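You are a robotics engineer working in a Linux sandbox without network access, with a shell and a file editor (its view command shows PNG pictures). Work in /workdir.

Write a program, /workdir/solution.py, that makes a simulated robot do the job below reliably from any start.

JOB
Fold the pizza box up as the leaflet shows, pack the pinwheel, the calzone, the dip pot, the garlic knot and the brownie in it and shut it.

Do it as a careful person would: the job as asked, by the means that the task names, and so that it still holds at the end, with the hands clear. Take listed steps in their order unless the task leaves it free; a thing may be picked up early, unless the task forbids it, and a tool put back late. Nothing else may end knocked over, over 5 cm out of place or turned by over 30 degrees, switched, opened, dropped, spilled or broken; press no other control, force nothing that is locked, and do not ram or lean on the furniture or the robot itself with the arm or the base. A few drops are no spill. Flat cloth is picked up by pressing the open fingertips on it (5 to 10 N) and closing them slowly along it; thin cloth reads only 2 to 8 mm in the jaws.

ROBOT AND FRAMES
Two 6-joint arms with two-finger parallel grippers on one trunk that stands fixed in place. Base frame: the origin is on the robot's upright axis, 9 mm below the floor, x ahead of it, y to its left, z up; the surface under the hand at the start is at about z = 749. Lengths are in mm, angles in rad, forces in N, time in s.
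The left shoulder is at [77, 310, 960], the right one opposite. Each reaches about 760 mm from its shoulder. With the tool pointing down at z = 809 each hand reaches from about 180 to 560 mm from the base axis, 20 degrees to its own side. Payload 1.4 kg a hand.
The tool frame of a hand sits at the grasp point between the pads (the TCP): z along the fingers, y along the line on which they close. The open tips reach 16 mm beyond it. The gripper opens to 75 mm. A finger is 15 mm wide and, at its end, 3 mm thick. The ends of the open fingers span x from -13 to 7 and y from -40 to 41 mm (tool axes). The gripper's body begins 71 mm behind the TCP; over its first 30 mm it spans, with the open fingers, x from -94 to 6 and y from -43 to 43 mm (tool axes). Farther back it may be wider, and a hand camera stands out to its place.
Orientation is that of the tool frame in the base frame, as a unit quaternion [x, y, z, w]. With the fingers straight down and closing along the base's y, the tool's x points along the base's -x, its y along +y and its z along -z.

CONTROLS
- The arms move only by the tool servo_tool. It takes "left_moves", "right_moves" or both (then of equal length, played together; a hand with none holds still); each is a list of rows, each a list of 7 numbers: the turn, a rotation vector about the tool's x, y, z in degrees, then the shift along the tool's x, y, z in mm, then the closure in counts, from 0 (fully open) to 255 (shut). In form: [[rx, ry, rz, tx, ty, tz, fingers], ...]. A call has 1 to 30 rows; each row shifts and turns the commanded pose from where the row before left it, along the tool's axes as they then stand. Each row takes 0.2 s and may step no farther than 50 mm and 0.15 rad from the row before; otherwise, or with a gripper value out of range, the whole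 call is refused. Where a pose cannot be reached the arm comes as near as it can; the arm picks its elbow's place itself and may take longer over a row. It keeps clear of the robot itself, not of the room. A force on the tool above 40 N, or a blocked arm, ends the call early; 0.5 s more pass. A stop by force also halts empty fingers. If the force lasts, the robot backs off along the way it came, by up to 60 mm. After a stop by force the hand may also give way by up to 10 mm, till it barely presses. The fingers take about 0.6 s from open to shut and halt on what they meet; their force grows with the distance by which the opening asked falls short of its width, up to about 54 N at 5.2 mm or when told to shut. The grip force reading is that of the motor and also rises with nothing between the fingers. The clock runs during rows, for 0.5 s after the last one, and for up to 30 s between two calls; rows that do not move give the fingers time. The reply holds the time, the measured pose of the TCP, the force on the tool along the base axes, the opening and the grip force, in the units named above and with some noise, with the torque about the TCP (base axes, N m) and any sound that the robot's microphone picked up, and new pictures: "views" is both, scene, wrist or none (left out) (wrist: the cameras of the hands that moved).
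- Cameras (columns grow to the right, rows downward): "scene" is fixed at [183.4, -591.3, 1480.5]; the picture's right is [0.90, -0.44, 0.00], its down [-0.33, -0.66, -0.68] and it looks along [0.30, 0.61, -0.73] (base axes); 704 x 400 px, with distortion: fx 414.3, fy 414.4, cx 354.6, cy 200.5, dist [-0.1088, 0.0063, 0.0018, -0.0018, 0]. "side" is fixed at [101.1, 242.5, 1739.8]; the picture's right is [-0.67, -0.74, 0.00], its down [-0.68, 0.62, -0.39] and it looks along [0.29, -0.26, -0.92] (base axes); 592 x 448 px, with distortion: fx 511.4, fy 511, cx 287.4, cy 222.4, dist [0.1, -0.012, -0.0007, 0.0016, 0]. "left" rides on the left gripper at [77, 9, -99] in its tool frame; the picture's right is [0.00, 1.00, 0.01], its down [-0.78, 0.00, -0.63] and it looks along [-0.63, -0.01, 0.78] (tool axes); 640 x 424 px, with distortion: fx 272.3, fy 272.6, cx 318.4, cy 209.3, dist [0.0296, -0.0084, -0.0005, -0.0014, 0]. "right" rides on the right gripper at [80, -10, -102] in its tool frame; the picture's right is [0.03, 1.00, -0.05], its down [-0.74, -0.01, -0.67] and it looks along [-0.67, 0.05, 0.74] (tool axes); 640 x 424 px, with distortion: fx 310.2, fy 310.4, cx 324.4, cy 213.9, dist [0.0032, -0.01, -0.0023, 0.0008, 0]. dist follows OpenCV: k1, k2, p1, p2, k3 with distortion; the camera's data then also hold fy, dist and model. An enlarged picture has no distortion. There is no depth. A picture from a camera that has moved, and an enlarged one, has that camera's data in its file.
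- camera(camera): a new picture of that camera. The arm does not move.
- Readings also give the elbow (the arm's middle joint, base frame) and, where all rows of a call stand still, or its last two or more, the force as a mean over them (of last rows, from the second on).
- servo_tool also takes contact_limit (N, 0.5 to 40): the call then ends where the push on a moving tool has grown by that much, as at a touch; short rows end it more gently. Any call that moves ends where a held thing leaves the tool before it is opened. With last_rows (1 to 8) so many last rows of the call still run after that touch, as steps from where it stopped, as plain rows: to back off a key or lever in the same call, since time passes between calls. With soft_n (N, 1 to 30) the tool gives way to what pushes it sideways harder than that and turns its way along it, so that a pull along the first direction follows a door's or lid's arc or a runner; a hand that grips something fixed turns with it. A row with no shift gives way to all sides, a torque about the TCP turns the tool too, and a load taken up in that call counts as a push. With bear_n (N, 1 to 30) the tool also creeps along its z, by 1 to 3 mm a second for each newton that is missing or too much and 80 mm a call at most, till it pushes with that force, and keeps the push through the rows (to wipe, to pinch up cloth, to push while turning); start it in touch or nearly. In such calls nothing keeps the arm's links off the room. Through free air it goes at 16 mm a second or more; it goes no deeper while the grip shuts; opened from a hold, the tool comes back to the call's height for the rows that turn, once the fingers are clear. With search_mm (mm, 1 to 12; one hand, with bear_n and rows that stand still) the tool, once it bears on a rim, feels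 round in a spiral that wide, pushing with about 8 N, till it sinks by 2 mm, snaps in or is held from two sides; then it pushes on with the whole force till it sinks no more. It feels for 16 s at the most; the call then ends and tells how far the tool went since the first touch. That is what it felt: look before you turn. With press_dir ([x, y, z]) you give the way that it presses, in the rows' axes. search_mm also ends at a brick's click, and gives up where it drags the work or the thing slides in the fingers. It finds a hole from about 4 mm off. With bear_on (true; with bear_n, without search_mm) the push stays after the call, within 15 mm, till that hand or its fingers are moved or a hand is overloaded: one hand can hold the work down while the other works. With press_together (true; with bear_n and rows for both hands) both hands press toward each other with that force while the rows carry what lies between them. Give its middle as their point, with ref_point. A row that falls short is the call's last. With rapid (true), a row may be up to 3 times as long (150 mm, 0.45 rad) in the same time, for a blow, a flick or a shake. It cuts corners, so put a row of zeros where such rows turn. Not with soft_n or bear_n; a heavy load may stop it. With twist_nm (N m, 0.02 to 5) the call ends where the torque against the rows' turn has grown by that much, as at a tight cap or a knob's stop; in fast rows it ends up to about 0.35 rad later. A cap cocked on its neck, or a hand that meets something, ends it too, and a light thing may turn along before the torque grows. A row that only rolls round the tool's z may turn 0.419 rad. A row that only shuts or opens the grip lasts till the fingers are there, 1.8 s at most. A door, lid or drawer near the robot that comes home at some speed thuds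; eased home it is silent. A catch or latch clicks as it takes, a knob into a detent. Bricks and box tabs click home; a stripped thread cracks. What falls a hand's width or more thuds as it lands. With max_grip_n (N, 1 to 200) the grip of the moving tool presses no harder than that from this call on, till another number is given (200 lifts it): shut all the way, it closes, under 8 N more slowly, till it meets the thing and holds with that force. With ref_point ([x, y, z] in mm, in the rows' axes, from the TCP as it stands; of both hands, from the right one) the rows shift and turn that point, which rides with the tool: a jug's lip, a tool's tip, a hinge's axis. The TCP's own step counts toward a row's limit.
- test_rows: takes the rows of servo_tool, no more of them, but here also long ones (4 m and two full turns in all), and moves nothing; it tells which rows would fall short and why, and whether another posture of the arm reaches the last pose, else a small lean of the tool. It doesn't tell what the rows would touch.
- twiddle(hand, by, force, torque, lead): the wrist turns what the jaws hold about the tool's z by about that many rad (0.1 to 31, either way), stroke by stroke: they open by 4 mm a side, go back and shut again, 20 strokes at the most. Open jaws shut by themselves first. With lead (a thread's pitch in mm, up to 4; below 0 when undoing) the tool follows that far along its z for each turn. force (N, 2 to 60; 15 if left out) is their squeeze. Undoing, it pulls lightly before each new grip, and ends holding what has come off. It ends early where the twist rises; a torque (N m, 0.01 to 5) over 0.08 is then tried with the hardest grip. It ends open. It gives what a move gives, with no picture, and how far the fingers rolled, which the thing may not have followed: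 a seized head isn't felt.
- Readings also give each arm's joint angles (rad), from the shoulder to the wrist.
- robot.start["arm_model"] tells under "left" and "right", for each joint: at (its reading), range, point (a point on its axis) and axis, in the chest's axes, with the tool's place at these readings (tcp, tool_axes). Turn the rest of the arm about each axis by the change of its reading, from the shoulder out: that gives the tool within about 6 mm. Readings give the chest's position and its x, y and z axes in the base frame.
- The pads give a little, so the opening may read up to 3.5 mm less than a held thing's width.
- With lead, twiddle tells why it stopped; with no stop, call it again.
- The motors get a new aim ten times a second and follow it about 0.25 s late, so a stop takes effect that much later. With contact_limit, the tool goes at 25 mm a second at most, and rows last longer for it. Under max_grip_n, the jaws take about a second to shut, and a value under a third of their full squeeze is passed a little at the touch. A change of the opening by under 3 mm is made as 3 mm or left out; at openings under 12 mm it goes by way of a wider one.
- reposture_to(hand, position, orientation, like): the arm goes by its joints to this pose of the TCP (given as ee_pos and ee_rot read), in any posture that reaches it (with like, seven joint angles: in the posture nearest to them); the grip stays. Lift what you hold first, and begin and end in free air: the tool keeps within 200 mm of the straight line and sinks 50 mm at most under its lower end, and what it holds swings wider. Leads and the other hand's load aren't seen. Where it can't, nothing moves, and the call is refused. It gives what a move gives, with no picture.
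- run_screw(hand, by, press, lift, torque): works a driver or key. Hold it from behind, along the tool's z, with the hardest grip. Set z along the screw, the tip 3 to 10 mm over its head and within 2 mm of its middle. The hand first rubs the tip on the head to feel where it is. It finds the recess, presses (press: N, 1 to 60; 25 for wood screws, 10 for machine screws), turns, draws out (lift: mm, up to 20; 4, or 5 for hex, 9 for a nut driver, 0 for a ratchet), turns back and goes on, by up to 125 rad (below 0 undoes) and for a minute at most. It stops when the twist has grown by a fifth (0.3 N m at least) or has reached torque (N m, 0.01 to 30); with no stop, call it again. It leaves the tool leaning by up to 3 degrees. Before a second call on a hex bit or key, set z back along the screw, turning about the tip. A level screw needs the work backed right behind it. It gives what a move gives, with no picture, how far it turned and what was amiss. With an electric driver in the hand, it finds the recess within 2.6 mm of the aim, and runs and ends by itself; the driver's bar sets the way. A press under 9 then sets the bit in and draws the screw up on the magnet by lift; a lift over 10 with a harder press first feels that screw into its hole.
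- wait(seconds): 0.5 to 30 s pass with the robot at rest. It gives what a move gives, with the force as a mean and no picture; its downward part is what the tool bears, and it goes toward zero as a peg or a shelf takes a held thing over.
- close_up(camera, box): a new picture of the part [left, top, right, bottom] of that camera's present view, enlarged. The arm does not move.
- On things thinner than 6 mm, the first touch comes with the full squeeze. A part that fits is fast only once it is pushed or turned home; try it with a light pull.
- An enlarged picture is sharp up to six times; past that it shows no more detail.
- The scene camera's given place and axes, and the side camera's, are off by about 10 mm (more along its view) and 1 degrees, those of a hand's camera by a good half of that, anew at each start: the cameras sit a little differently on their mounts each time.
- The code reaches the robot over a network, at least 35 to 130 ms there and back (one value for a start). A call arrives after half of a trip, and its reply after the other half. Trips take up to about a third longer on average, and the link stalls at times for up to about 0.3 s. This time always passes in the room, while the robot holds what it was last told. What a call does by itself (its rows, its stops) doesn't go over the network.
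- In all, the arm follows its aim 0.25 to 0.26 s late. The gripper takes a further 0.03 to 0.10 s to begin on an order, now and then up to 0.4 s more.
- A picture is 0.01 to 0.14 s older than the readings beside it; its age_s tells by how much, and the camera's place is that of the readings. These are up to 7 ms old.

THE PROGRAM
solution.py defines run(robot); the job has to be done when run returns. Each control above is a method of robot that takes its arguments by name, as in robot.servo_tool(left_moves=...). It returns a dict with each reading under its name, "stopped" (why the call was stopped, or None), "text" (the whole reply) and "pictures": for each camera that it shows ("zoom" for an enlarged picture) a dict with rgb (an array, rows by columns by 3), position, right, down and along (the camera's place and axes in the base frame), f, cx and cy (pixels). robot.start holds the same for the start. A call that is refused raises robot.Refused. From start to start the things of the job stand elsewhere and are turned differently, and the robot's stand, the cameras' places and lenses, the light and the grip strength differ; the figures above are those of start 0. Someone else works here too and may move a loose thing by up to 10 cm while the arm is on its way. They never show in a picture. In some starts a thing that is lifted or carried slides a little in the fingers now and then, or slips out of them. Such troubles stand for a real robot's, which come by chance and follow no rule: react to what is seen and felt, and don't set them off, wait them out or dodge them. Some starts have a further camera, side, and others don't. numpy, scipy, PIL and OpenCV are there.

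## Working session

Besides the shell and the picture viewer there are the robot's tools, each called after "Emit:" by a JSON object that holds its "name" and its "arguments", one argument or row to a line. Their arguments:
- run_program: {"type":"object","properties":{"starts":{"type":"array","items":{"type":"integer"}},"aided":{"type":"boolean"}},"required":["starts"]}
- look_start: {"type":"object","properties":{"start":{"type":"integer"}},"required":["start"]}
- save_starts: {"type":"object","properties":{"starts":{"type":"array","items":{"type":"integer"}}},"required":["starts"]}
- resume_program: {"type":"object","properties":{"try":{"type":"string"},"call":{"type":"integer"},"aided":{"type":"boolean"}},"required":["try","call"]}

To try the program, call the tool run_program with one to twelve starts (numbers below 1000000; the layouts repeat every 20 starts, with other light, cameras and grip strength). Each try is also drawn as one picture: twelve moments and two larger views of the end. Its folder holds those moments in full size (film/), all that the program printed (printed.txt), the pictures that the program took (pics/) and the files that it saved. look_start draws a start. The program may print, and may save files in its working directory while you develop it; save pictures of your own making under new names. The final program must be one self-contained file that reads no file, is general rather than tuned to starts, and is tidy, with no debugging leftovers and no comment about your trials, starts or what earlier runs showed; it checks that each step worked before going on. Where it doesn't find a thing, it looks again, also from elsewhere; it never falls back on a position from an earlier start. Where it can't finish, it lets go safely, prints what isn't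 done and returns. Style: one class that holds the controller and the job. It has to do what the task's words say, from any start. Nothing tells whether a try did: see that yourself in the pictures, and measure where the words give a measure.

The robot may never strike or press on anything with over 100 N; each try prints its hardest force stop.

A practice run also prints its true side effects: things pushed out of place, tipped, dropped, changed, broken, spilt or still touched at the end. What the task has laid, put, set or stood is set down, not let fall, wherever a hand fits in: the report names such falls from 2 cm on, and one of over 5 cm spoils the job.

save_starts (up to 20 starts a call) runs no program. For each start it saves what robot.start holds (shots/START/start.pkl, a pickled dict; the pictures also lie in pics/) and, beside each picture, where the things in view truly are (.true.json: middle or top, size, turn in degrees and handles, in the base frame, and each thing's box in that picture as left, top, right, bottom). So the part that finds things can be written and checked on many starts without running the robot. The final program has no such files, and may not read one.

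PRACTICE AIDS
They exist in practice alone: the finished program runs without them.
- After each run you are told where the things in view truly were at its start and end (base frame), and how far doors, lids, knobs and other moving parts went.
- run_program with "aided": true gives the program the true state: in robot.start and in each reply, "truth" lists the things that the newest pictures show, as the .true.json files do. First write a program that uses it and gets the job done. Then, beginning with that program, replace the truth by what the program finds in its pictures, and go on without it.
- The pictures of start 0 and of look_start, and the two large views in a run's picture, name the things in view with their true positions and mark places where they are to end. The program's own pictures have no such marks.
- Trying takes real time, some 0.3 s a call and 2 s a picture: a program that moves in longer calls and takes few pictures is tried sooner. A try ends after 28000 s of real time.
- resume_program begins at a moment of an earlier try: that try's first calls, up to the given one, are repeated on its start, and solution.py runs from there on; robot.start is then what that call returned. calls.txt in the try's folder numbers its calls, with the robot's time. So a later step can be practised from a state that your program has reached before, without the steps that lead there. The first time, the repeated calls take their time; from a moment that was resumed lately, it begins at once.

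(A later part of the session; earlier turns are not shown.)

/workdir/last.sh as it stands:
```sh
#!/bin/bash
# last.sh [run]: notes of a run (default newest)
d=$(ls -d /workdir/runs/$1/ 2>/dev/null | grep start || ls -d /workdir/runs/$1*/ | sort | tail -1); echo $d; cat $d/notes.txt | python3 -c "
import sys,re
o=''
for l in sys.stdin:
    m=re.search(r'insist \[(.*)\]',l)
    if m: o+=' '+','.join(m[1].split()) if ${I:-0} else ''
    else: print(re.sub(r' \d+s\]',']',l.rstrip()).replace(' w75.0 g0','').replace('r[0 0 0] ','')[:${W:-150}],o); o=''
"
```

```bash
cd /workdir && cat src/g_job.py
```

```text
    # ------------------------------------------------------------------ making room

    def margins(self, routine, shapes, places):
        """The room that a routine and these shapes of the box have with the box at each of places."""
        turns, margins = rz(places[:, 3]), np.full(len(places), 99.0)
        normal, edge = self.table_edge
        ends = places[:, None, :3] + np.array([[0, -130, 0], [0, 130, 0]]) @ np.swapaxes(turns, 1, 2)
        margins = np.minimum(margins, np.min(ends @ normal, 1) - edge - 65)
        for shape in shapes:
            margins = np.minimum(margins, self.box_room(shape, places, self.reserved))
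        for part in routine:
            for tip, axes, *load in part["stops"][::-1][::1 + len(part["stops"]) // 6]:
                alive = margins > min(-15, margins.max() - 1)
                tips = places[alive, :3] + turns[alive] @ tip
                room = self.room(part["hand"], tips, turns[alive] @ axes, part["opening"], [turns[alive] @ v for v in load])
                margins[alive] = np.minimum(margins[alive], room)
        return margins

    @staticmethod
    def crowding(routine, places):
        """How near the arms come to each other in a routine, with the box at each of places."""
        turns, balls, gaps = rz(places[:, 3]), {}, [np.full(len(places), 99.0)]
        for part in [*openers(routine).values(), *routine]:
            for tip, axes, *_ in part["stops"][::-1][::1 + len(part["stops"]) // 6]:
                balls[part["hand"]] = arm_balls(part["hand"], places[:, :3] + turns @ tip, turns @ axes, part["opening"])
                if len(balls) == 2:
                    gaps.append([ball_gaps(*pair).min() for pair in zip(*balls.values())])
        return np.min(gaps, 0) + 3

    def box_room(self, shape, places, arms=()):
        """How far the box is from the things round it and from the balls of arms, at each of places."""
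        points = folded({**shape, **dict.fromkeys(PLACE, 0.0)})[::5]
        points = places[:, None, :3] + points @ np.swapaxes(rz(places[:, 3]), 1, 2)
        balls = np.dstack([points, np.zeros(points.shape[:2])])
        gaps = [block_gaps(balls, block) for block in self.blocks.values()] + [ball_gaps(balls, arm) - 8 for arm in arms]
        return np.min([*gaps, 530 - np.abs(points[..., 1])], (0, 2))

    def margin(self, routine, shapes=()):
        """The room that a routine has with the box where it stands."""
        here = np.array([[self.box[k] for k in PLACE]])
        return min(self.margins(routine, shapes, here)[0], self.crowding(routine, here)[0])

    def better_place(self, routines, forms):
        """A place that gives one of the routines and these forms of the box room for little effort.

        The result is that room, the effort, and what to call to move the box there.
        """
        here, handles = np.array([[self.box[k] for k in PLACE]]), self.handles()
        grips = [gripping(*handle) for handle in handles] or [sliding(0), sliding(55)]
        shifts = np.r_[0 * here, self.random.normal(0, [50, 140, 0, 14], (3000, 4)), self.random.normal(0, [15, 30, 0, 4], (500, 4))]
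        for last in (False, True):
            carrying = np.array([self.margins(grip, [], here + shifts).clip(max=self.margins(grip, [], here)) for grip in grips])
            on_the_way = np.min([self.box_room(self.box, here + shifts * k) for k in (0.2, 0.4, 0.6, 0.8)], 0)
            free = on_the_way > min(5, self.box_room(self.box, here)[0] - 1)
            free &= carrying.max(0) > min(2, carrying.max() - 1)
            shifts, carrying = shifts[free], carrying[:, free]
            there = np.array([self.margins(routine, forms, here + shifts) for routine in routines])
            effort = np.linalg.norm(shifts * [1, 1, 0, 3], axis=1) / 25
            few = np.argsort(effort - np.minimum(there.max(0), 20) - 2 * np.minimum(there.max(0), 6))[:150]
            there = np.minimum(there[:, few], [self.crowding(routine, here + shifts[few]) for routine in routines]).max(0)
            there = np.minimum(there, self.crowding(grips[0], here + shifts[few]))
            order = np.argsort(effort[few] - np.minimum(there, 20) - 2 * np.minimum(there, 6))
            if not last:
                shifts = shifts[few[order[:12]]]
                shifts = np.r_[shifts, np.repeat(shifts, 60, 0) + self.random.normal(0, [10, 20, 0, 3], (60 * len(shifts), 4))]
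        best = few[order[0]]
        place, grip = here[0] + shifts[best], carrying[:, best].argmax()
        self.note("move", here[0], "by", shifts[best], there[order[0]], carrying[:, best])
        return there[order[0]], effort[best], partial(self.carry, place, *handles[grip]) if handles else partial(self.slide, place, 55 * grip)

    def arrange(self, options, shapes):
        """Choose one of the routines that options gives; move the box first if none has room."""
        for enough in (6, 4, 2, 0, -4):
            routines, forms = options(), [{**self.box, **shape} for shape in ({}, *shapes)]
            margins = [min(self.margin(routine, forms[1:]), 25) for routine in routines]
            self.note("margins", margins)
            if max(margins) >= enough:
                return routines[np.argmax(margins)]
            room, _, move_there = self.better_place(routines, forms)
            if room > max(margins) + 2:
                move_there()
                self.observe()
        raise Trouble("there is no room to work on the box")

    def slide(self, place, x):
        """Slide the open blank to a place under the shut fingertips of both hands."""
        start, routine = np.array([self.box[k] for k in PLACE]), sliding(x, 8)
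        self.begin(routine)
        ways = {hand: [] for hand in SIDE}
        for values in np.linspace(start, place, 6):
            self.box.update(zip(PLACE, values))
            for part in routine:
                ways[part["hand"]].append(self.placed(part["stops"])[-1])
        goals = {hand: way[-1][0] for hand, way in ways.items()}
        for _ in range(10):
            self.play({hand: self.track(hand, way, 12, 2) for hand, way in ways.items()})
            misses = {hand: (goals[hand] - self.pose(hand)[0]) * [1, 1, 0] for hand in SIDE}
            self.note("   insist", np.int32(np.r_[misses["left"][:2], misses["right"][:2]]))
            if max(map(np.linalg.norm, misses.values())) < 5:
                break
            ways = {hand: [(way[-1][0] + capped(1.5 * misses[hand], 14), *way[-1][1:])] for hand, way in ways.items()}
        ends = {hand: self.pose(hand) for hand in SIDE}
        self.play({hand: self.track(hand, [(tip, axes, -8 * UP, NONE), (tip, axes), (tip + 90 * UP, axes)], 20, 0)
                   for hand, (tip, axes) in ends.items()})

    def carry(self, place, hand, point, axes):
        """Carry the box to a place by a wall."""
        start = np.array([self.box[k] for k in PLACE])
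        self.park(OTHER[hand])
        self.begin(gripping(hand, point, axes))
        way = []
        for values in np.linspace(start, place, 5):
            self.box.update(zip(PLACE, values))
            way += self.placed([stop(point + 3 * UP, axes)])
        self.move(hand, *way, step=12, rest=1)
        self.insist(hand, way[-1:] * 3, 12, 15)
        self.perform(releasing(hand, point, axes))

    def handles(self):
        """The grips by which the box can be carried as it is now."""
        if locked(self.box):
            return [("right", FRONT_GRIP, leaning(0))]
        return [(hand, np.array([97.5 * out, 0, 28]), outward(hand, -10)) for hand in SIDE
                for name, out in (("far side", 1), ("near side", -1)) if self.box[name] > 70]

    def begin(self, routine):
        """Go to the start of a routine and perform it, unless the box has been moved meanwhile."""
        self.approach(routine)
        self.confirm_box()
        self.perform(routine)

    # ------------------------------------------------------------------ folding

    @contextmanager
    def attempt(self, *guesses):
        """Try something that may leave the box in one of the guessed shapes; let go if it fails; then look."""
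        try:
            yield
        except Trouble as trouble:
            self.note("TROUBLE", trouble)
            self.let_go()
        self.observe(*guesses)

    def crease(self, name, options, top, wanted, passable, shapes=()):
        """Bend a panel to top, and then as much farther as it takes for it to stay at the angle wanted."""
        for attempt in range(TRIES):
            if self.box[name] >= ((wanted + passable) / 2 if attempt < 2 else passable):
                return
            self.note("AGAIN" if attempt else "first", name, self.box[name], top)
            with self.attempt({name: wanted}):
                self.begin(self.arrange(lambda: options(top), shapes))
            if self.box[name] > wanted - 25:
                top += np.clip(1.2 * (wanted - self.box[name]), 0, 10)
        if self.box[name] < passable:
            raise Trouble(f"the {name} does not stay folded")

    def fold_sides(self):
        def pinches(name):
            return [pinch_side(hand, name, self.box) for hand in SIDE]

        for name in sorted(("far side", "near side"), key=lambda name: -min(6, max(map(self.margin, pinches(name))))):
            self.crease(name, lambda _: pinches(name), 0, 24, 17)
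            self.crease(name, lambda top: [fold_side(hand, name, self.box, top) for hand in SIDE], 147, 88, 80)
            self.mark(name)

    def fold_ears(self, names=("far back ear", "near back ear", "near front ear", "far front ear")):
        for name in names:
            self.crease(name, lambda top: [fold_ear(name, self.box, top)], 159, *((88, 81) if "back" in name else (87, 72)))
            self.mark(name)

    def press_tabs(self):
        """Squeeze the rolled front wall low down and lean the hand over, till both tabs have clicked."""
        foot = np.array([0, -98, 9])
        for farthest in (-15, -20, -20):
            self.perform([act("right", 34, *[stop(foot + 2 * ALONG, leaning(0))] * 4, firm=20), act("right", SHUT, rest=4)])
            for lean in range(-5, farthest - 1, -5):
                self.perform([act("right", SHUT, stop(foot, leaning(lean)), rest=1)])
                if self.heard.count("click") > 1:
                    break
            self.move("right", self.pose("right"))
            if self.heard.count("click") > 1:
                break
        self.perform([act("right", 40, *(stop(foot + z * UP, leaning(-5)) for z in (3, 3, 80)), step=20)])

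    def lock_front(self):
        for attempt in range(TRIES):
            if not locked(self.box):
                self.heard = ""
            self.crease("front wall", lambda _: [raise_front(wall) for wall in (-1, 1)], 0, 36, 28)
            self.mark("front up")
            with self.attempt(LOCKED, CURLED):
                routine = self.arrange(lambda: [roll_front(wall, self.box) for wall in (-1, 1)], [])
                self.begin(routine[:-2])
                self.press_tabs()
                self.perform(routine[-2:])
            if locked(self.box) and (self.heard.count("click") > 1 or attempt > 1):
                return
        raise Trouble("the front wall does not lock")

    def lid_edge_folds(self, name, top):
        """The ways to fold a wing or the flap; a flat one may be started with a grip that cannot go all the way."""
        grips = [(top, 12), (top, 22), (top, 32)] + [(80, -8)] * int(self.box[name] < 20)
        return [held(fold_lid_edge(name, self.box, *grip)) for grip in grips]

    def fold_lid(self, slope=30):
        """Raise the back wall to about slope with the lid in line, and fold the wings and the flap."""
        raised = [{"back wall": angle, "lid": 8} for angle in (15, 30, 50, 70, 90)]
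        if self.box["back wall"] < slope / 2:
            self.fold_ears(("far back ear", "near back ear"))
        if self.box["lid"] > 20:
            with self.attempt(raised[1]):
                self.begin(self.arrange(lambda: [way for name in WINGS for way in self.lid_edge_folds(name, 150)], raised))
        self.crease("back wall", lambda _: [raise_lid(self.box, x) for x in (30, -30)], 90, slope, slope - 8, raised)
        self.mark("raised")
        for name in WINGS:
            self.crease(name, partial(self.lid_edge_folds, name), 157, 89, 83)
        self.crease("flap", partial(self.lid_edge_folds, "flap"), 100, 56, 42)
        self.mark("flap")

    # ------------------------------------------------------------------ packing

    def packed(self, name):
        return name in self.food and np.max(np.abs(self.local(self.food[name][:3])[:2])) < 80

    def elbow_room(self, name, hand, tips, axes, width, panels=PANELS):
        """How far the hand and its arm are from the table, panels of the box and all the food but name."""
        balls, frames = arm_balls(hand, tips, axes, width)[..., :-UPPER_ARM, :], panel_frames(self.box)
        body = balls[..., 2 * len(FINGER_BALLS):, :]
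        body[..., 3] += 6
        gaps = [panel_gaps(balls, frames, panel).min(-1) for panel in panels if panel != "base"]
        gaps += [ball_gaps(balls, food_balls(other, piece)).min(-1) for other, piece in self.food.items() if other != name]
        return np.min([*gaps, np.min(body[..., 2] - body[..., 3], -1) - self.box["z"] - 4], 0)

    def grip_width(self, name):
        return np.ptp(FOOD[name][:, 1]) * self.food[name][4]

    def grip_point(self, name, axes):
        """Where the fingertips go: low on the piece, but with their lower corner clear of the tray's rim."""
        return self.food[name][:3] + (6 + 5 * np.abs(axes[..., 2, :1])) * UP + (axes @ [2, 0, 6]) * [1, 1, 0]

    def grips(self, name, panels=PANELS):
        """The ways to take a piece of food past these panels, the best first: merit, hand, heading and pitch."""
        headings, period, grips = np.arange(0, 360, 4.0), SYMMETRY.get(name, 1), []
        askew = np.abs((headings - self.food[name][3] + period / 2) % period - period / 2)
        opening = min(OPEN, self.grip_width(name) + 22)
        for hand, pitch in product(SIDE, (-5, -18, -28, -36, -44, -50)):
            axes = facing(headings, pitch)
            tips = [self.grip_point(name, axes) + back * retreat(axes) for back in (0, 20, 45, 75)]
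            gaps = np.min([self.room(hand, tip, axes, opening, apart=("tray", "food")) for tip in tips[::3]]
                          + [self.elbow_room(name, hand, tip, axes, opening, panels) for tip in tips], 0)
            merits = np.minimum(gaps, 14) + 6 * np.minimum(gaps - 4, 0) - askew * period / 270 + pitch / 5
            grips.append((merits.max(), hand, headings[merits.argmax()], pitch))
        return sorted(grips, reverse=True)

    def make_way(self, name):
        """Move the box where that gives a much better way to take a piece of food to it."""
        now = max(merit + 6 * min(self.margin(reaching(hand)), 0) for merit, hand, _, _ in self.grips(name))
        best, move_there, unhindered = now + 4, None, self.grips(name, ())
        for hand in SIDE:
            for merit, _, heading, pitch in [grip for grip in unhindered if grip[1] == hand][:3:2]:
                if merit > best:
                    axes = facing(heading, pitch)
                    tips = [self.grip_point(name, axes) + back * retreat(axes) for back in (0, 75)]
                    self.reserved = [arm_balls(hand, tip, axes, OPEN) for tip in tips]
                    room, effort, move = self.better_place([reaching(hand)], [self.box])
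                    self.reserved = []
                    if merit + 6 * min(room - 6, 0) - effort > best:
                        best, move_there = merit + 6 * min(room - 6, 0) - effort, move
        self.note("  way", now, best)
        if move_there:
            packed = {other: (self.local(self.food[other][:3]), self.food[other][3] - self.box["yaw"])
                      for other in filter(self.packed, FOOD)}
            with self.attempt():
                move_there()
            for other, (place, yaw) in packed.items():
                self.food[other][:4] = *self.at(*place), yaw + self.box["yaw"]

    def best_place(self, name, hand, heading, pitch):
        """The pose that sets a piece down as far toward a free corner of the box as there is room, and its merit."""
        x, y, turn = np.mgrid[-64:65:4.0, -64:65:4.0, 0:360:15.0].reshape(3, -1)
        turn += (self.box["yaw"] - heading) % 15
        piece, period = self.food[name], SYMMETRY.get(name, 1)
        yaw = heading + np.round((piece[3] - heading) / period) * period
        spots = np.c_[x, y, np.full(len(x), CARD)] @ rz(self.box["yaw"]).T + self.at(0, 0, 0)
        pieces = np.c_[spots, yaw + turn, np.full(len(x), piece[4])]
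        extent = np.abs(self.local(food_points(name, pieces))[..., :2] - [0, 4]).max(1)
        gaps = np.min([86, 84] - extent, 1)
        for other in self.food.keys() - {name}:
            gaps = np.minimum(gaps, ball_gaps(food_balls(name, pieces), food_balls(other, self.food[other])).min(1))
        outward_merit = (np.abs(x) + np.abs(y - 4)) / 8 * (sum(map(self.packed, FOOD)) < len(FOOD) - 1)
        few = np.argsort(-2 * np.minimum(gaps, 5) - outward_merit - self.random.uniform(0, 3, len(x)))[:1500]
        axes = facing(heading + turn[few], pitch)
        tips = spots[few] + self.grip_point(name, axes) - piece[:3] + UP
        opening = self.grip_width(name) + 9
        gaps = np.min([gaps[few], self.elbow_room(name, hand, tips, axes, opening),
                       *(self.room(hand, tips + rise * UP, axes, opening) - 2 for rise in (0, 75))], 0)
        merits = 0.2 * np.minimum(gaps, 12) + np.minimum(gaps - 5, 0) + 5 * np.minimum(gaps - 1, 0) + outward_merit[few]
        best = merits.argmax()
        return merits[best], gaps[best], (tips[best], axes[best]), pieces[few[best]]

    def plan_fetch(self, name):
        """For a piece of food: the grip's merit, the room in the box, the hand, its axes, its last pose, the piece there."""
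        plans = []
        for merit, hand, heading, pitch in self.grips(name)[:5]:
            if not plans or merit + 15 > max(plan[0] for plan in plans):
                more, gap, pose, piece = self.best_place(name, hand, heading, pitch)
                plans.append((merit + more, merit, gap, hand, facing(heading, pitch), pose, piece))
                self.note("  plan", name, hand, heading, pitch, merit, more, gap, self.local(piece[:3]))
        return max(plans, key=lambda plan: plan[0])[1:]

    def confirm_food(self, name, hand):
        """Check from where the hand is that a piece of food and those next to it still lie where they were seen."""
        before, place = self.food, self.food[name][:3]
        self.search_food([self.look(hand), self.look("scene", place + ring(130, 0))])
        now, self.food = self.food, before
        for other, piece in before.items():
            spot = now.get(other, piece + 99 * (other == name))[:3]
            if np.linalg.norm(spot - piece[:3]) > (15 if other == name else 22) and (other == name or np.linalg.norm(spot - place) < 80):
                raise Trouble(f"the {other} has been moved")

    def take(self, name, hand, axes, wary):
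        """Close in on a piece of food, grip it gently and lift it; give how much higher than planned it is held."""
        tip = self.grip_point(name, axes)
        self.opening[hand] = min(OPEN, self.grip_width(name) + 22)
        self.swing({OTHER[hand]: self.parking(OTHER[hand]), hand: (tip + 75 * retreat(axes), axes)}, rest=2)
        for distances, corrections in (((58, 40), 0), ((22, 10, 4, 0), 3)):
            if wary:
                self.confirm_food(name, hand)
            self.glide(hand, [tip + distance * retreat(axes) for distance in distances], axes, corrections)
        self.tr("at grip " + name)
        self.opening[hand] = SHUT
        self.move(hand, rest=9, squeeze=GENTLE)
        self.note("  gripped", self.width(hand), self.grip_width(name), self.reading[hand + "_gripper_force"], self.pose(hand)[0] - tip)
        held_at = self.pose(hand)[0]
        self.glide(hand, [held_at + 3 * UP], axes, 1)
        self.move(hand, rest=5, squeeze=GENTLE)
        self.note("  eased", self.width(hand), self.reading[hand + "_gripper_force"], self.pose(hand)[0] - tip)
        self.move(hand, (tip + 20 * UP, axes), (tip + 30 * UP + 50 * retreat(axes), axes), step=12, squeeze=GENTLE)
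        return held_at[2] - tip[2]

    def holds(self, name, hand):
        return self.width(hand) > 0.45 * self.grip_width(name)

    def fetch(self, name, wary):
        """Take a piece of food and set it down in the box."""
        self.mark("fetch " + name)
        self.make_way(name)
        merit, gap, hand, axes, (tip, turn), piece = self.plan_fetch(name)
        if merit < (-40 if wary else -70):
            raise Trouble(f"there is no room to take the {name}")
        if gap < -3:
            raise Trouble(f"there is no room for the {name} in the box")
        tip = tip + self.take(name, hand, axes, wary) * UP
        if self.holds(name, hand):
            self.swing({hand: (tip + 75 * UP, turn)}, rest=1, squeeze=GENTLE)
        if not self.holds(name, hand):
            raise Trouble(f"the {name} has slipped from the fingers")
        self.glide(hand, [tip + rise * UP for rise in (58, 42, 22, 10, 2)], turn, 2)
        self.note("  at place", self.pose(hand)[0] - tip, self.width(hand))
        self.opening[hand] = min(OPEN, max(self.width(hand) + 11, self.grip_width(name) + 5))
        self.move(hand, rest=3)
        self.move(hand, (tip + 75 * UP, turn), step=12, rest=1)
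        self.food[name] = piece

    def find_food(self):
        """Look into the box and at the tray, and find every piece of food."""
        middle, axes, half = self.blocks["tray"]
        tray = middle + 9 * UP + np.array([(x, y, 0) for x in (-1, 1) for y in np.linspace(-1, 1, 7)]) * half @ axes.T
        views = self.observe()
        for spread in (1, 1.5, 2):
            views += self.look_around(middle + spread * (tray - middle), 270 + 60 * spread)
            self.search_food(views)
            if len(self.food) == len(FOOD):
                return

    def pack(self):
        tried = []
        for _ in range(3 * len(FOOD)):
            self.find_food()
            waiting = [name for name in FOOD if name in self.food and not self.packed(name) and tried.count(name) < TRIES]
            if not waiting:
                break
            tried.append(waiting[0])
            try:
                self.fetch(waiting[0], tried.count(waiting[0]) < 3)
            except Trouble as trouble:
                self.note("TROUBLE", trouble)
                self.let_go()
        if not all(map(self.packed, FOOD)):
            raise Trouble("not in the box: " + ", ".join(name for name in FOOD if not self.packed(name)))

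    def let_go(self):
        """Take the load off both hands, open them and lift them clear of the box."""
        for hand in SIDE:
            with suppress(Trouble):
                tip, axes = self.pose(hand)
                self.move(hand, (tip, axes), rest=1, squeeze=GENTLE)
                self.opening[hand] = min(OPEN, self.width(hand) + 20)
                self.move(hand, (tip, axes), (tip, axes), (tip + max(self.box["z"] + 110 - tip[2], 0) * UP, axes))
            self.settle(hand)

    # ------------------------------------------------------------------ shutting

    def shut(self):
        self.mark("to shut")
        for _ in range(TRIES):
            if self.box["back wall"] + self.box["lid"] > 177.5:
                return
            if self.box["back wall"] + self.box["lid"] < 110:
                with suppress(Trouble):
                    self.fold_lid(16)
            with self.attempt(CLOSED, *AJAR):
                self.begin(self.arrange(lambda: [shut_lid(self.box)], [{"back wall": 90, "lid": angle} for angle in (0, 45)]))
        raise Trouble("the lid does not stay shut")

    # ------------------------------------------------------------------ the whole job

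    def run(self):
        steps = {"find the blank": self.calibrate, "find the tray": self.survey_table,
                 "raise the sides": self.fold_sides, "fold the ears in": self.fold_ears,
                 "lock the front wall": self.lock_front, "fold the lid": self.fold_lid,
                 "pack the food": self.pack, "shut the box": self.shut}
        failures = 0
        while steps and failures < 2:
            name = next(iter(steps))
            try:
                if failures and "tray" in self.blocks:
                    self.observe()
                steps[name]()
                del steps[name]
                failures = 0
            except (Trouble, self.robot.Refused) as trouble:
                print(f"Could not {name}: {trouble}")
                self.let_go()
                failures += 1
        with suppress(Trouble, self.robot.Refused):
            self.park(*SIDE)
        print("Not done: " + ", ".join(steps) if steps else "The box is folded, packed and shut.")


def run(robot):
    PizzaBoxJob(robot).run()
```

```bash
cd /workdir && W=135 ./last.sh 070_start21 | sed -n '/MARK to shut/,$p' | head -70
```

```text
[1669] MARK to shut 
[1669] MARK raised 
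[1669] MARK flap 
[1669] margins [-95.6] 
[1669] move [ 371.9 -308.9  738.1   11.2] by [-45.9  71.    0.  -18.6] 20.2 [30.8] 
[1676]   confirm 1284 3377 1284 
[1678] R [-1 -97 21] e[-1 1 -1] w56.1 g0 | 
[1680] R w8.5 g58 | 
[1690] R [1 -98 24] e[1 0 2] w8.5 g58 | iw=98 X=326 Y=-237 YAW=-8 
[1692] R [6 -97 97] e[6 1 0] r[0 -1 0] w39.4 g0 | iw=97 
[1700]   fits [[2109, 56]] 
[1700] seen [-0.8  1.2 -0.1] | 
[1700] margins [17.9] 
[1705]   confirm 1417 3779 1417 
[1707] R [-3 -121 29] e[-3 -1 -1] r[0 1 0] w34.7 g0 | 
[1711] L [2 86 183] e[2 1 2] r[-1 0 0] w0.0 g40 | lid=18 
[1713] L [3 -19 108] e[3 -1 4] r[-1 0 0] w0.0 g40 | lid=66 
[1715] R [-2 -90 146] e[-2 -1 -1] r[0 1 0] w34.7 g0 | 
[1717] R [-1 -91 106] e[-1 1 1] w34.7 g0 | lid=72 flap=62 
[1719] L [3 106 39] e[3 0 1] r[-1 0 0] w0.0 g40 | bw=90 
[1743] !! stopped in row 9 (right hand): the held thing left the tool; the commanded pose is now the measured one 
[1753] R [2 -79 56] e[2 2 3] r[1 -2 0] w35.0 g0 | nbe=91 fbe=91 lid=90 flap=138 X=332 Y=-239 YAW=-10 
[1755] R [5 -108 127] e[5 0 0] r[-1 -1 0] w35.0 g0 | nbe=90 fbe=90 lid=84 flap=94 
[1757] L [0 198 113] e[0 -2 3] r[0 0 1] w0.0 g40 | nbe=89 bw=51 lid=55 nw=88 
[1765]   fits [[216, 33], [174, 32], [1596, 59], [1612, 59], [-283, 23]] 
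[1765] seen [-0.8  0.8 -0.2] | fw=89 flap=83 
[1765]   unclear [far back ear, near back ear] 
[1773]   fits [[2689, 55], [2782, 56], [2753, 55], [2742, 55], [289, 32]] 
[1773] seen [-0.8  0.8 -0.3] | 
[1773]   unclear [near back ear] 
[1781]   fits [[4107, 55], [4336, 56], [4224, 55], [731, 33], [690, 34]] 
[1781] seen [-0.8  0.8 -0.3] | 
[1781]   unclear [near back ear] 
[1781] margins [-99.8, -115.3, -131.1, -86.0, -102.3, -119.6] 
[1781] move [ 334.7 -240.8  738.1   -9.9] by [-27.8  17.4   0.   23.2] -16.4 [27.1] 
[1788]   confirm 972 2278 972 
[1790] R [-1 -100 22] e[-1 -2 0] w56.1 g0 | fbe=89 
[1792] R w8.5 g58 | Y=-241 
[1802] R [0 -99 24] e[0 -1 2] w8.5 g58 | X=307 Y=-222 YAW=13 
[1804] R [5 -100 98] e[5 -2 1] r[0 -1 0] w39.4 g0 | 
[1814]   fits [[1278, 53]] 
[1814] seen [-1.   0.5 -0.4] | 
[1814] margins [-103.2, -119.3, -135.2, -97.5, -114.1, -130.7] 
[1814] move [ 309.4 -223.2  738.1   12.5] by [ 3.3 15.4  0.   2.1] -17.2 [31.4] 
[1823]   confirm 1020 2520 1020 
[1825] R [-1 -99 22] e[-1 -1 0] r[0 0 -1] w55.8 g0 | 
[1827] R w8.8 g58 | 
[1837] R [-1 -99 24] e[-1 -1 2] w8.5 g58 | X=313 Y=-207 
[1839] R [5 -101 97] e[5 -3 0] r[0 -1 0] w39.4 g0 | 
[1849]   fits [[738, 43]] 
[1849] seen [0.8 1.4 0.6] | 
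[1849] margins [-103.4, -119.4, -135.1, -97.8, -114.2, -130.6] 
[1849] move [ 317.  -207.2  738.1   14.5] by [-3.5  8.1  0.   0.2] -17.2 [33.] 
[1858]   confirm 1074 2501 1045 
[1860] R [-2 -98 23] e[-2 0 1] w55.8 g0 | 
[1862] R w8.5 g58 | 
[1872] R [1 -99 24] e[1 -1 2] r[0 0 -1] w8.5 g58 | iw=98 Y=-198 
[1874] R [4 -100 97] e[4 -2 0] r[0 -1 0] w39.4 g0 | 
[1882]   fits [[1200, 50]] 
[1882] seen [1.2 0.7 0.3] | lid=54 
[1882] margins [-102.8, -118.5, -134.1, -96.7, -112.8, -129.0] 
[1882] move [ 316.3 -199.1  738.1   14.1] by [-5.1 -0.7  0.   0.1] -17.4 [31.6] 
[1889]   confirm 994 2574 957 
[1891] R [-1 -100 24] e[-1 -2 2] r[0 0 -1] w55.8 g0 | 
[1893] R w8.5 g58 | Y=-200 
[1903] R [1 -100 24] e[1 -2 2] r[0 0 -1] w8.5 g58 | X=310 
[1905] R [5 -102 97] e[5 -4 0] r[0 -1 0] w39.4 g0 | iw=97 
[1915]   fits [[848, 46]] 
[1915] seen [-2.   0.5 -0.3] | 
[1915] margins [-102.2, -118.0, -133.6, -96.1, -112.4, -128.7] Traceback (most recent call last):
  File "<string>", line 7, in <module>
    else: print(re.sub(r' \d+s\]',']',l.rstrip()).replace(' w75.0 g0','').replace('r[0 0 0] ','')[:135],o); o=''
          ~~~~~^^^^^^^^^^^^^^^^^^^^^^^^^^^^^^^^^^^^^^^^^^^^^^^^^^^^^^^^^^^^^^^^^^^^^^^^^^^^^^^^^^^^^^^^^^^
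BrokenPipeError: [Errno 32] Broken pipe
```

```bash
cd /workdir && sed -n '/MARK to shut/,$p' runs/070_start21/notes.txt | sed -n 17,45p | cut -c1-200; echo; W=135 I=1 ./last.sh 070_start39 2>/dev/null| sed -n '/MARK to shut/,$p' | grep -v fits | head -50; ls runs/070_start21 runs/070_start21/film | head -40
```

```text
[1705 1982s]   confirm 1417 3779 1417
[1707 1986s] R [-3 -121 29] e[-3 -1 -1] r[0 1 0] w34.7 g0 |
[1711 1994s] L [2 86 183] e[2 1 2] r[-1 0 0] w0.0 g40 | lid=18
[1713 1997s] L [3 -19 108] e[3 -1 4] r[-1 0 0] w0.0 g40 | lid=66
[1715 2001s] R [-2 -90 146] e[-2 -1 -1] r[0 1 0] w34.7 g0 |
[1717 2004s] R [-1 -91 106] e[-1 1 1] r[0 0 0] w34.7 g0 | lid=72 flap=62
[1719 2008s] L [3 106 39] e[3 0 1] r[-1 0 0] w0.0 g40 | bw=90
[1721 2009s]    insist [-1  0 -3  2]
[1723 2010s]    insist [ 2  1 -2  4]
[1725 2012s]    insist [ 2  1 -2  6]
[1727 2013s]    insist [-1  2  2 13]
[1729 2014s]    insist [-4  3  3 16]
[1731 2015s]    insist [ 3 -3  1 12]
[1733 2016s]    insist [ 0 -2 -3 18]
[1735 2018s]    insist [ 10 -13  -2   5]
[1737 2019s]    insist [ -9 -14  -4   6]
[1739 2022s]    insist [-13  -9 -13  11]
[1741 2024s]    insist [  8 -17 -18  10]
[1743 2024s] !! stopped in row 9 (right hand): the held thing left the tool; the commanded pose is now the measured one
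[1743 2028s]    insist [-9  2 -3 11]
[1745 2030s]    insist [-10  -1  -3   9]
[1747 2031s]    insist [-13   2  -2  12]
[1749 2033s]    insist [-1 -4 -2  3]
[1751 2034s]    insist [-3 -3 -2  2]
[1753 2036s]    insist [-3 -3 -3  2]
[1753 2036s] R [2 -79 56] e[2 2 3] r[1 -2 0] w35.0 g0 | nbe=91 fbe=91 lid=90 flap=138 X=332 Y=-239 YAW=-10
[1755 2038s] R [5 -108 127] e[5 0 0] r[-1 -1 0] w35.0 g0 | nbe=90 fbe=90 lid=84 flap=94
[1757 2040s] L [0 198 113] e[0 -2 3] r[0 0 1] w0.0 g40 | nbe=89 bw=51 lid=55 nw=88
[1765 2046s]   fits [[216, 33], [174, 32], [1596, 59], [1612, 59], [-283, 23]]

[1486] MARK to shut 
[1486] MARK raised 
[1486] MARK flap 
[1486] margins [-18.4] 
[1486] move [ 381.1 -139.   748.8   17.2] by [-3.5 20.5  0.  -8.8] 20.3 [55.2] 
[1493]   confirm 1409 3234 1409 
[1495] R [-2 -99 21] e[-2 -1 -1] w55.8 g0 | 
[1497] R w8.6 g50 | 
[1507] R [-1 -100 22] e[-1 -2 0] w8.6 g50 | X=380 Y=-117 YAW=8  0,3,4,0 1,2,4,0 2,2,3,0
[1509] R [3 -99 93] e[3 -1 -4] w39.7 g0 | 
[1517] seen [-0.3  0.8  0.1] | 
[1517] margins [18.8] 
[1522]   confirm 1574 3615 1574 
[1524] R [-3 -121 28] e[-3 -2 -2] r[0 1 0] w34.6 g0 | 
[1526] L [0 82 181] e[0 1 1] w0.0 g39 | lid=23 
[1528] L [0 -18 110] e[0 0 6] r[-1 0 0] w0.0 g38 | lid=65 
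[1530] R [-3 -90 144] e[-3 -1 -5] r[0 1 0] w34.6 g0 | 
[1532] R [-2 -92 107] e[-2 1 1] w34.6 g0 | lid=71 flap=60 
[1534] L [-1 109 38] e[-1 3 0] w0.0 g38 | nbe=90 bw=90 
[1568] R [1 -77 59] e[1 3 6] r[0 -1 0] w34.2 g0 | wt=88 iw=91 flap=2 X=378 Y=-110  1,-3,-4,1 2,0,-1,0 1,1,-2,3 2,4,-1,6 2,7,-1,8 1,10,-2,8 0,11,-9,9 0,10,-16,9 0,2,-17,9 -1,2,3,4 -1,1,0,4 -1,2,-6,4 -1,1,-6,4 -1,1,-6,4 -1,1,-6,4 -1,1,-6,4 -1,1,-6,4
[1570] R [2 -107 123] e[2 0 -4] r[-1 0 0] w34.6 g0 | front=89 lid=70 flap=20 X=385 Y=-135 
[1572] L [1 198 110] e[1 -2 0] w0.0 g39 | lid=74 nw=89 flap=22 
[1580] seen [-1.   1.6  0. ] WRONG wt=81(88)  WRONG iw=98(91) | nbe=88 lid=54 
[1580]   unclear [near back ear] 
[1588] seen [-1.   0.2 -0.2] WRONG wt=81(88)  WRONG iw=98(91) | bw=51 
[1588]   unclear [near back ear] 
[1596] seen [-1.   0.8  0.1] WRONG wt=81(88) | 
[1596] margins [-95.5, -110.3, -125.1, -83.4, -99.3, -115.6] 
[1596] move [ 383.  -136.5  748.8    8. ] by [-43.9   5.5   0.   12. ] -17.1 [58.7] 
[1605]   confirm 1161 2093 1161 
[1607] R [-2 -100 22] e[-2 -2 0] w55.7 g0 | fbe=88 
[1609] R w8.6 g50 | 
[1619] R [0 -98 22] e[0 0 0] r[0 0 -1] w8.6 g50 | X=343 Y=-128 YAW=19  1,2,3,0 0,1,3,0 0,1,3,0
[1621] R [4 -99 93] e[4 -1 -4] w39.7 g0 | 
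[1629] seen [-1.1  0.5 -0.1] WRONG wt=81(88) | 
[1629] margins [-97.4, -112.3, -127.1, -91.1, -106.5, -121.9] 
[1629] move [ 341.4 -129.7  748.8   19.2] by [-8.8  0.   0.  -0.6] -17.0 [57.1] 
[1636]   confirm 1168 2225 1168 
[1638] R [-2 -96 22] e[-2 2 0] w55.7 g0 | 
[1640] R w8.6 g50 | iw=93 Y=-126 
[1650] R [-1 -99 21] e[-1 -1 -1] w8.6 g50 | X=336  2,1,4,0 2,1,3,0 -1,1,1,0
[1652] R [3 -99 94] e[3 -1 -3] w39.7 g0 | 
[1662] seen [-0.2  0.7  0.3] | 
[1662] margins [-97.0, -111.8, -126.3, -90.6, -105.9, -121.2] 
[1662] move [ 335.6 -128.9  748.8   18.8] by [-15.2  29.6   0.  -39.4] -15.6 [29.4] 
[1671]   confirm 1209 2431 1209 
[1673] R [-2 -98 21] e[-2 0 -1] w55.7 g0 | 
[1675] R w8.6 g50 | iw=94 
[1685] R [0 -100 22] e[0 -2 0] w8.6 g50 | X=321 Y=-98 YAW=-21  1,3,3,0 1,2,2,0 0,2,1,0
[1687] R [3 -96 94] e[3 2 -3] r[0 -1 0] w39.7 g0 | wt=86 
runs/070_start21:
calls.txt
film
film.png
kept.pkl
log.pkl
notes.txt
pics
printed.txt
solution.py

runs/070_start21/film:
00_0s.png
01_753s.png
02_1725s.png
03_2725s.png
04_3292s.png
05_3623s.png
06_3874s.png
07_4142s.png
08_4308s.png
09_4477s.png
10_4637s.png
11_4991s.png
```

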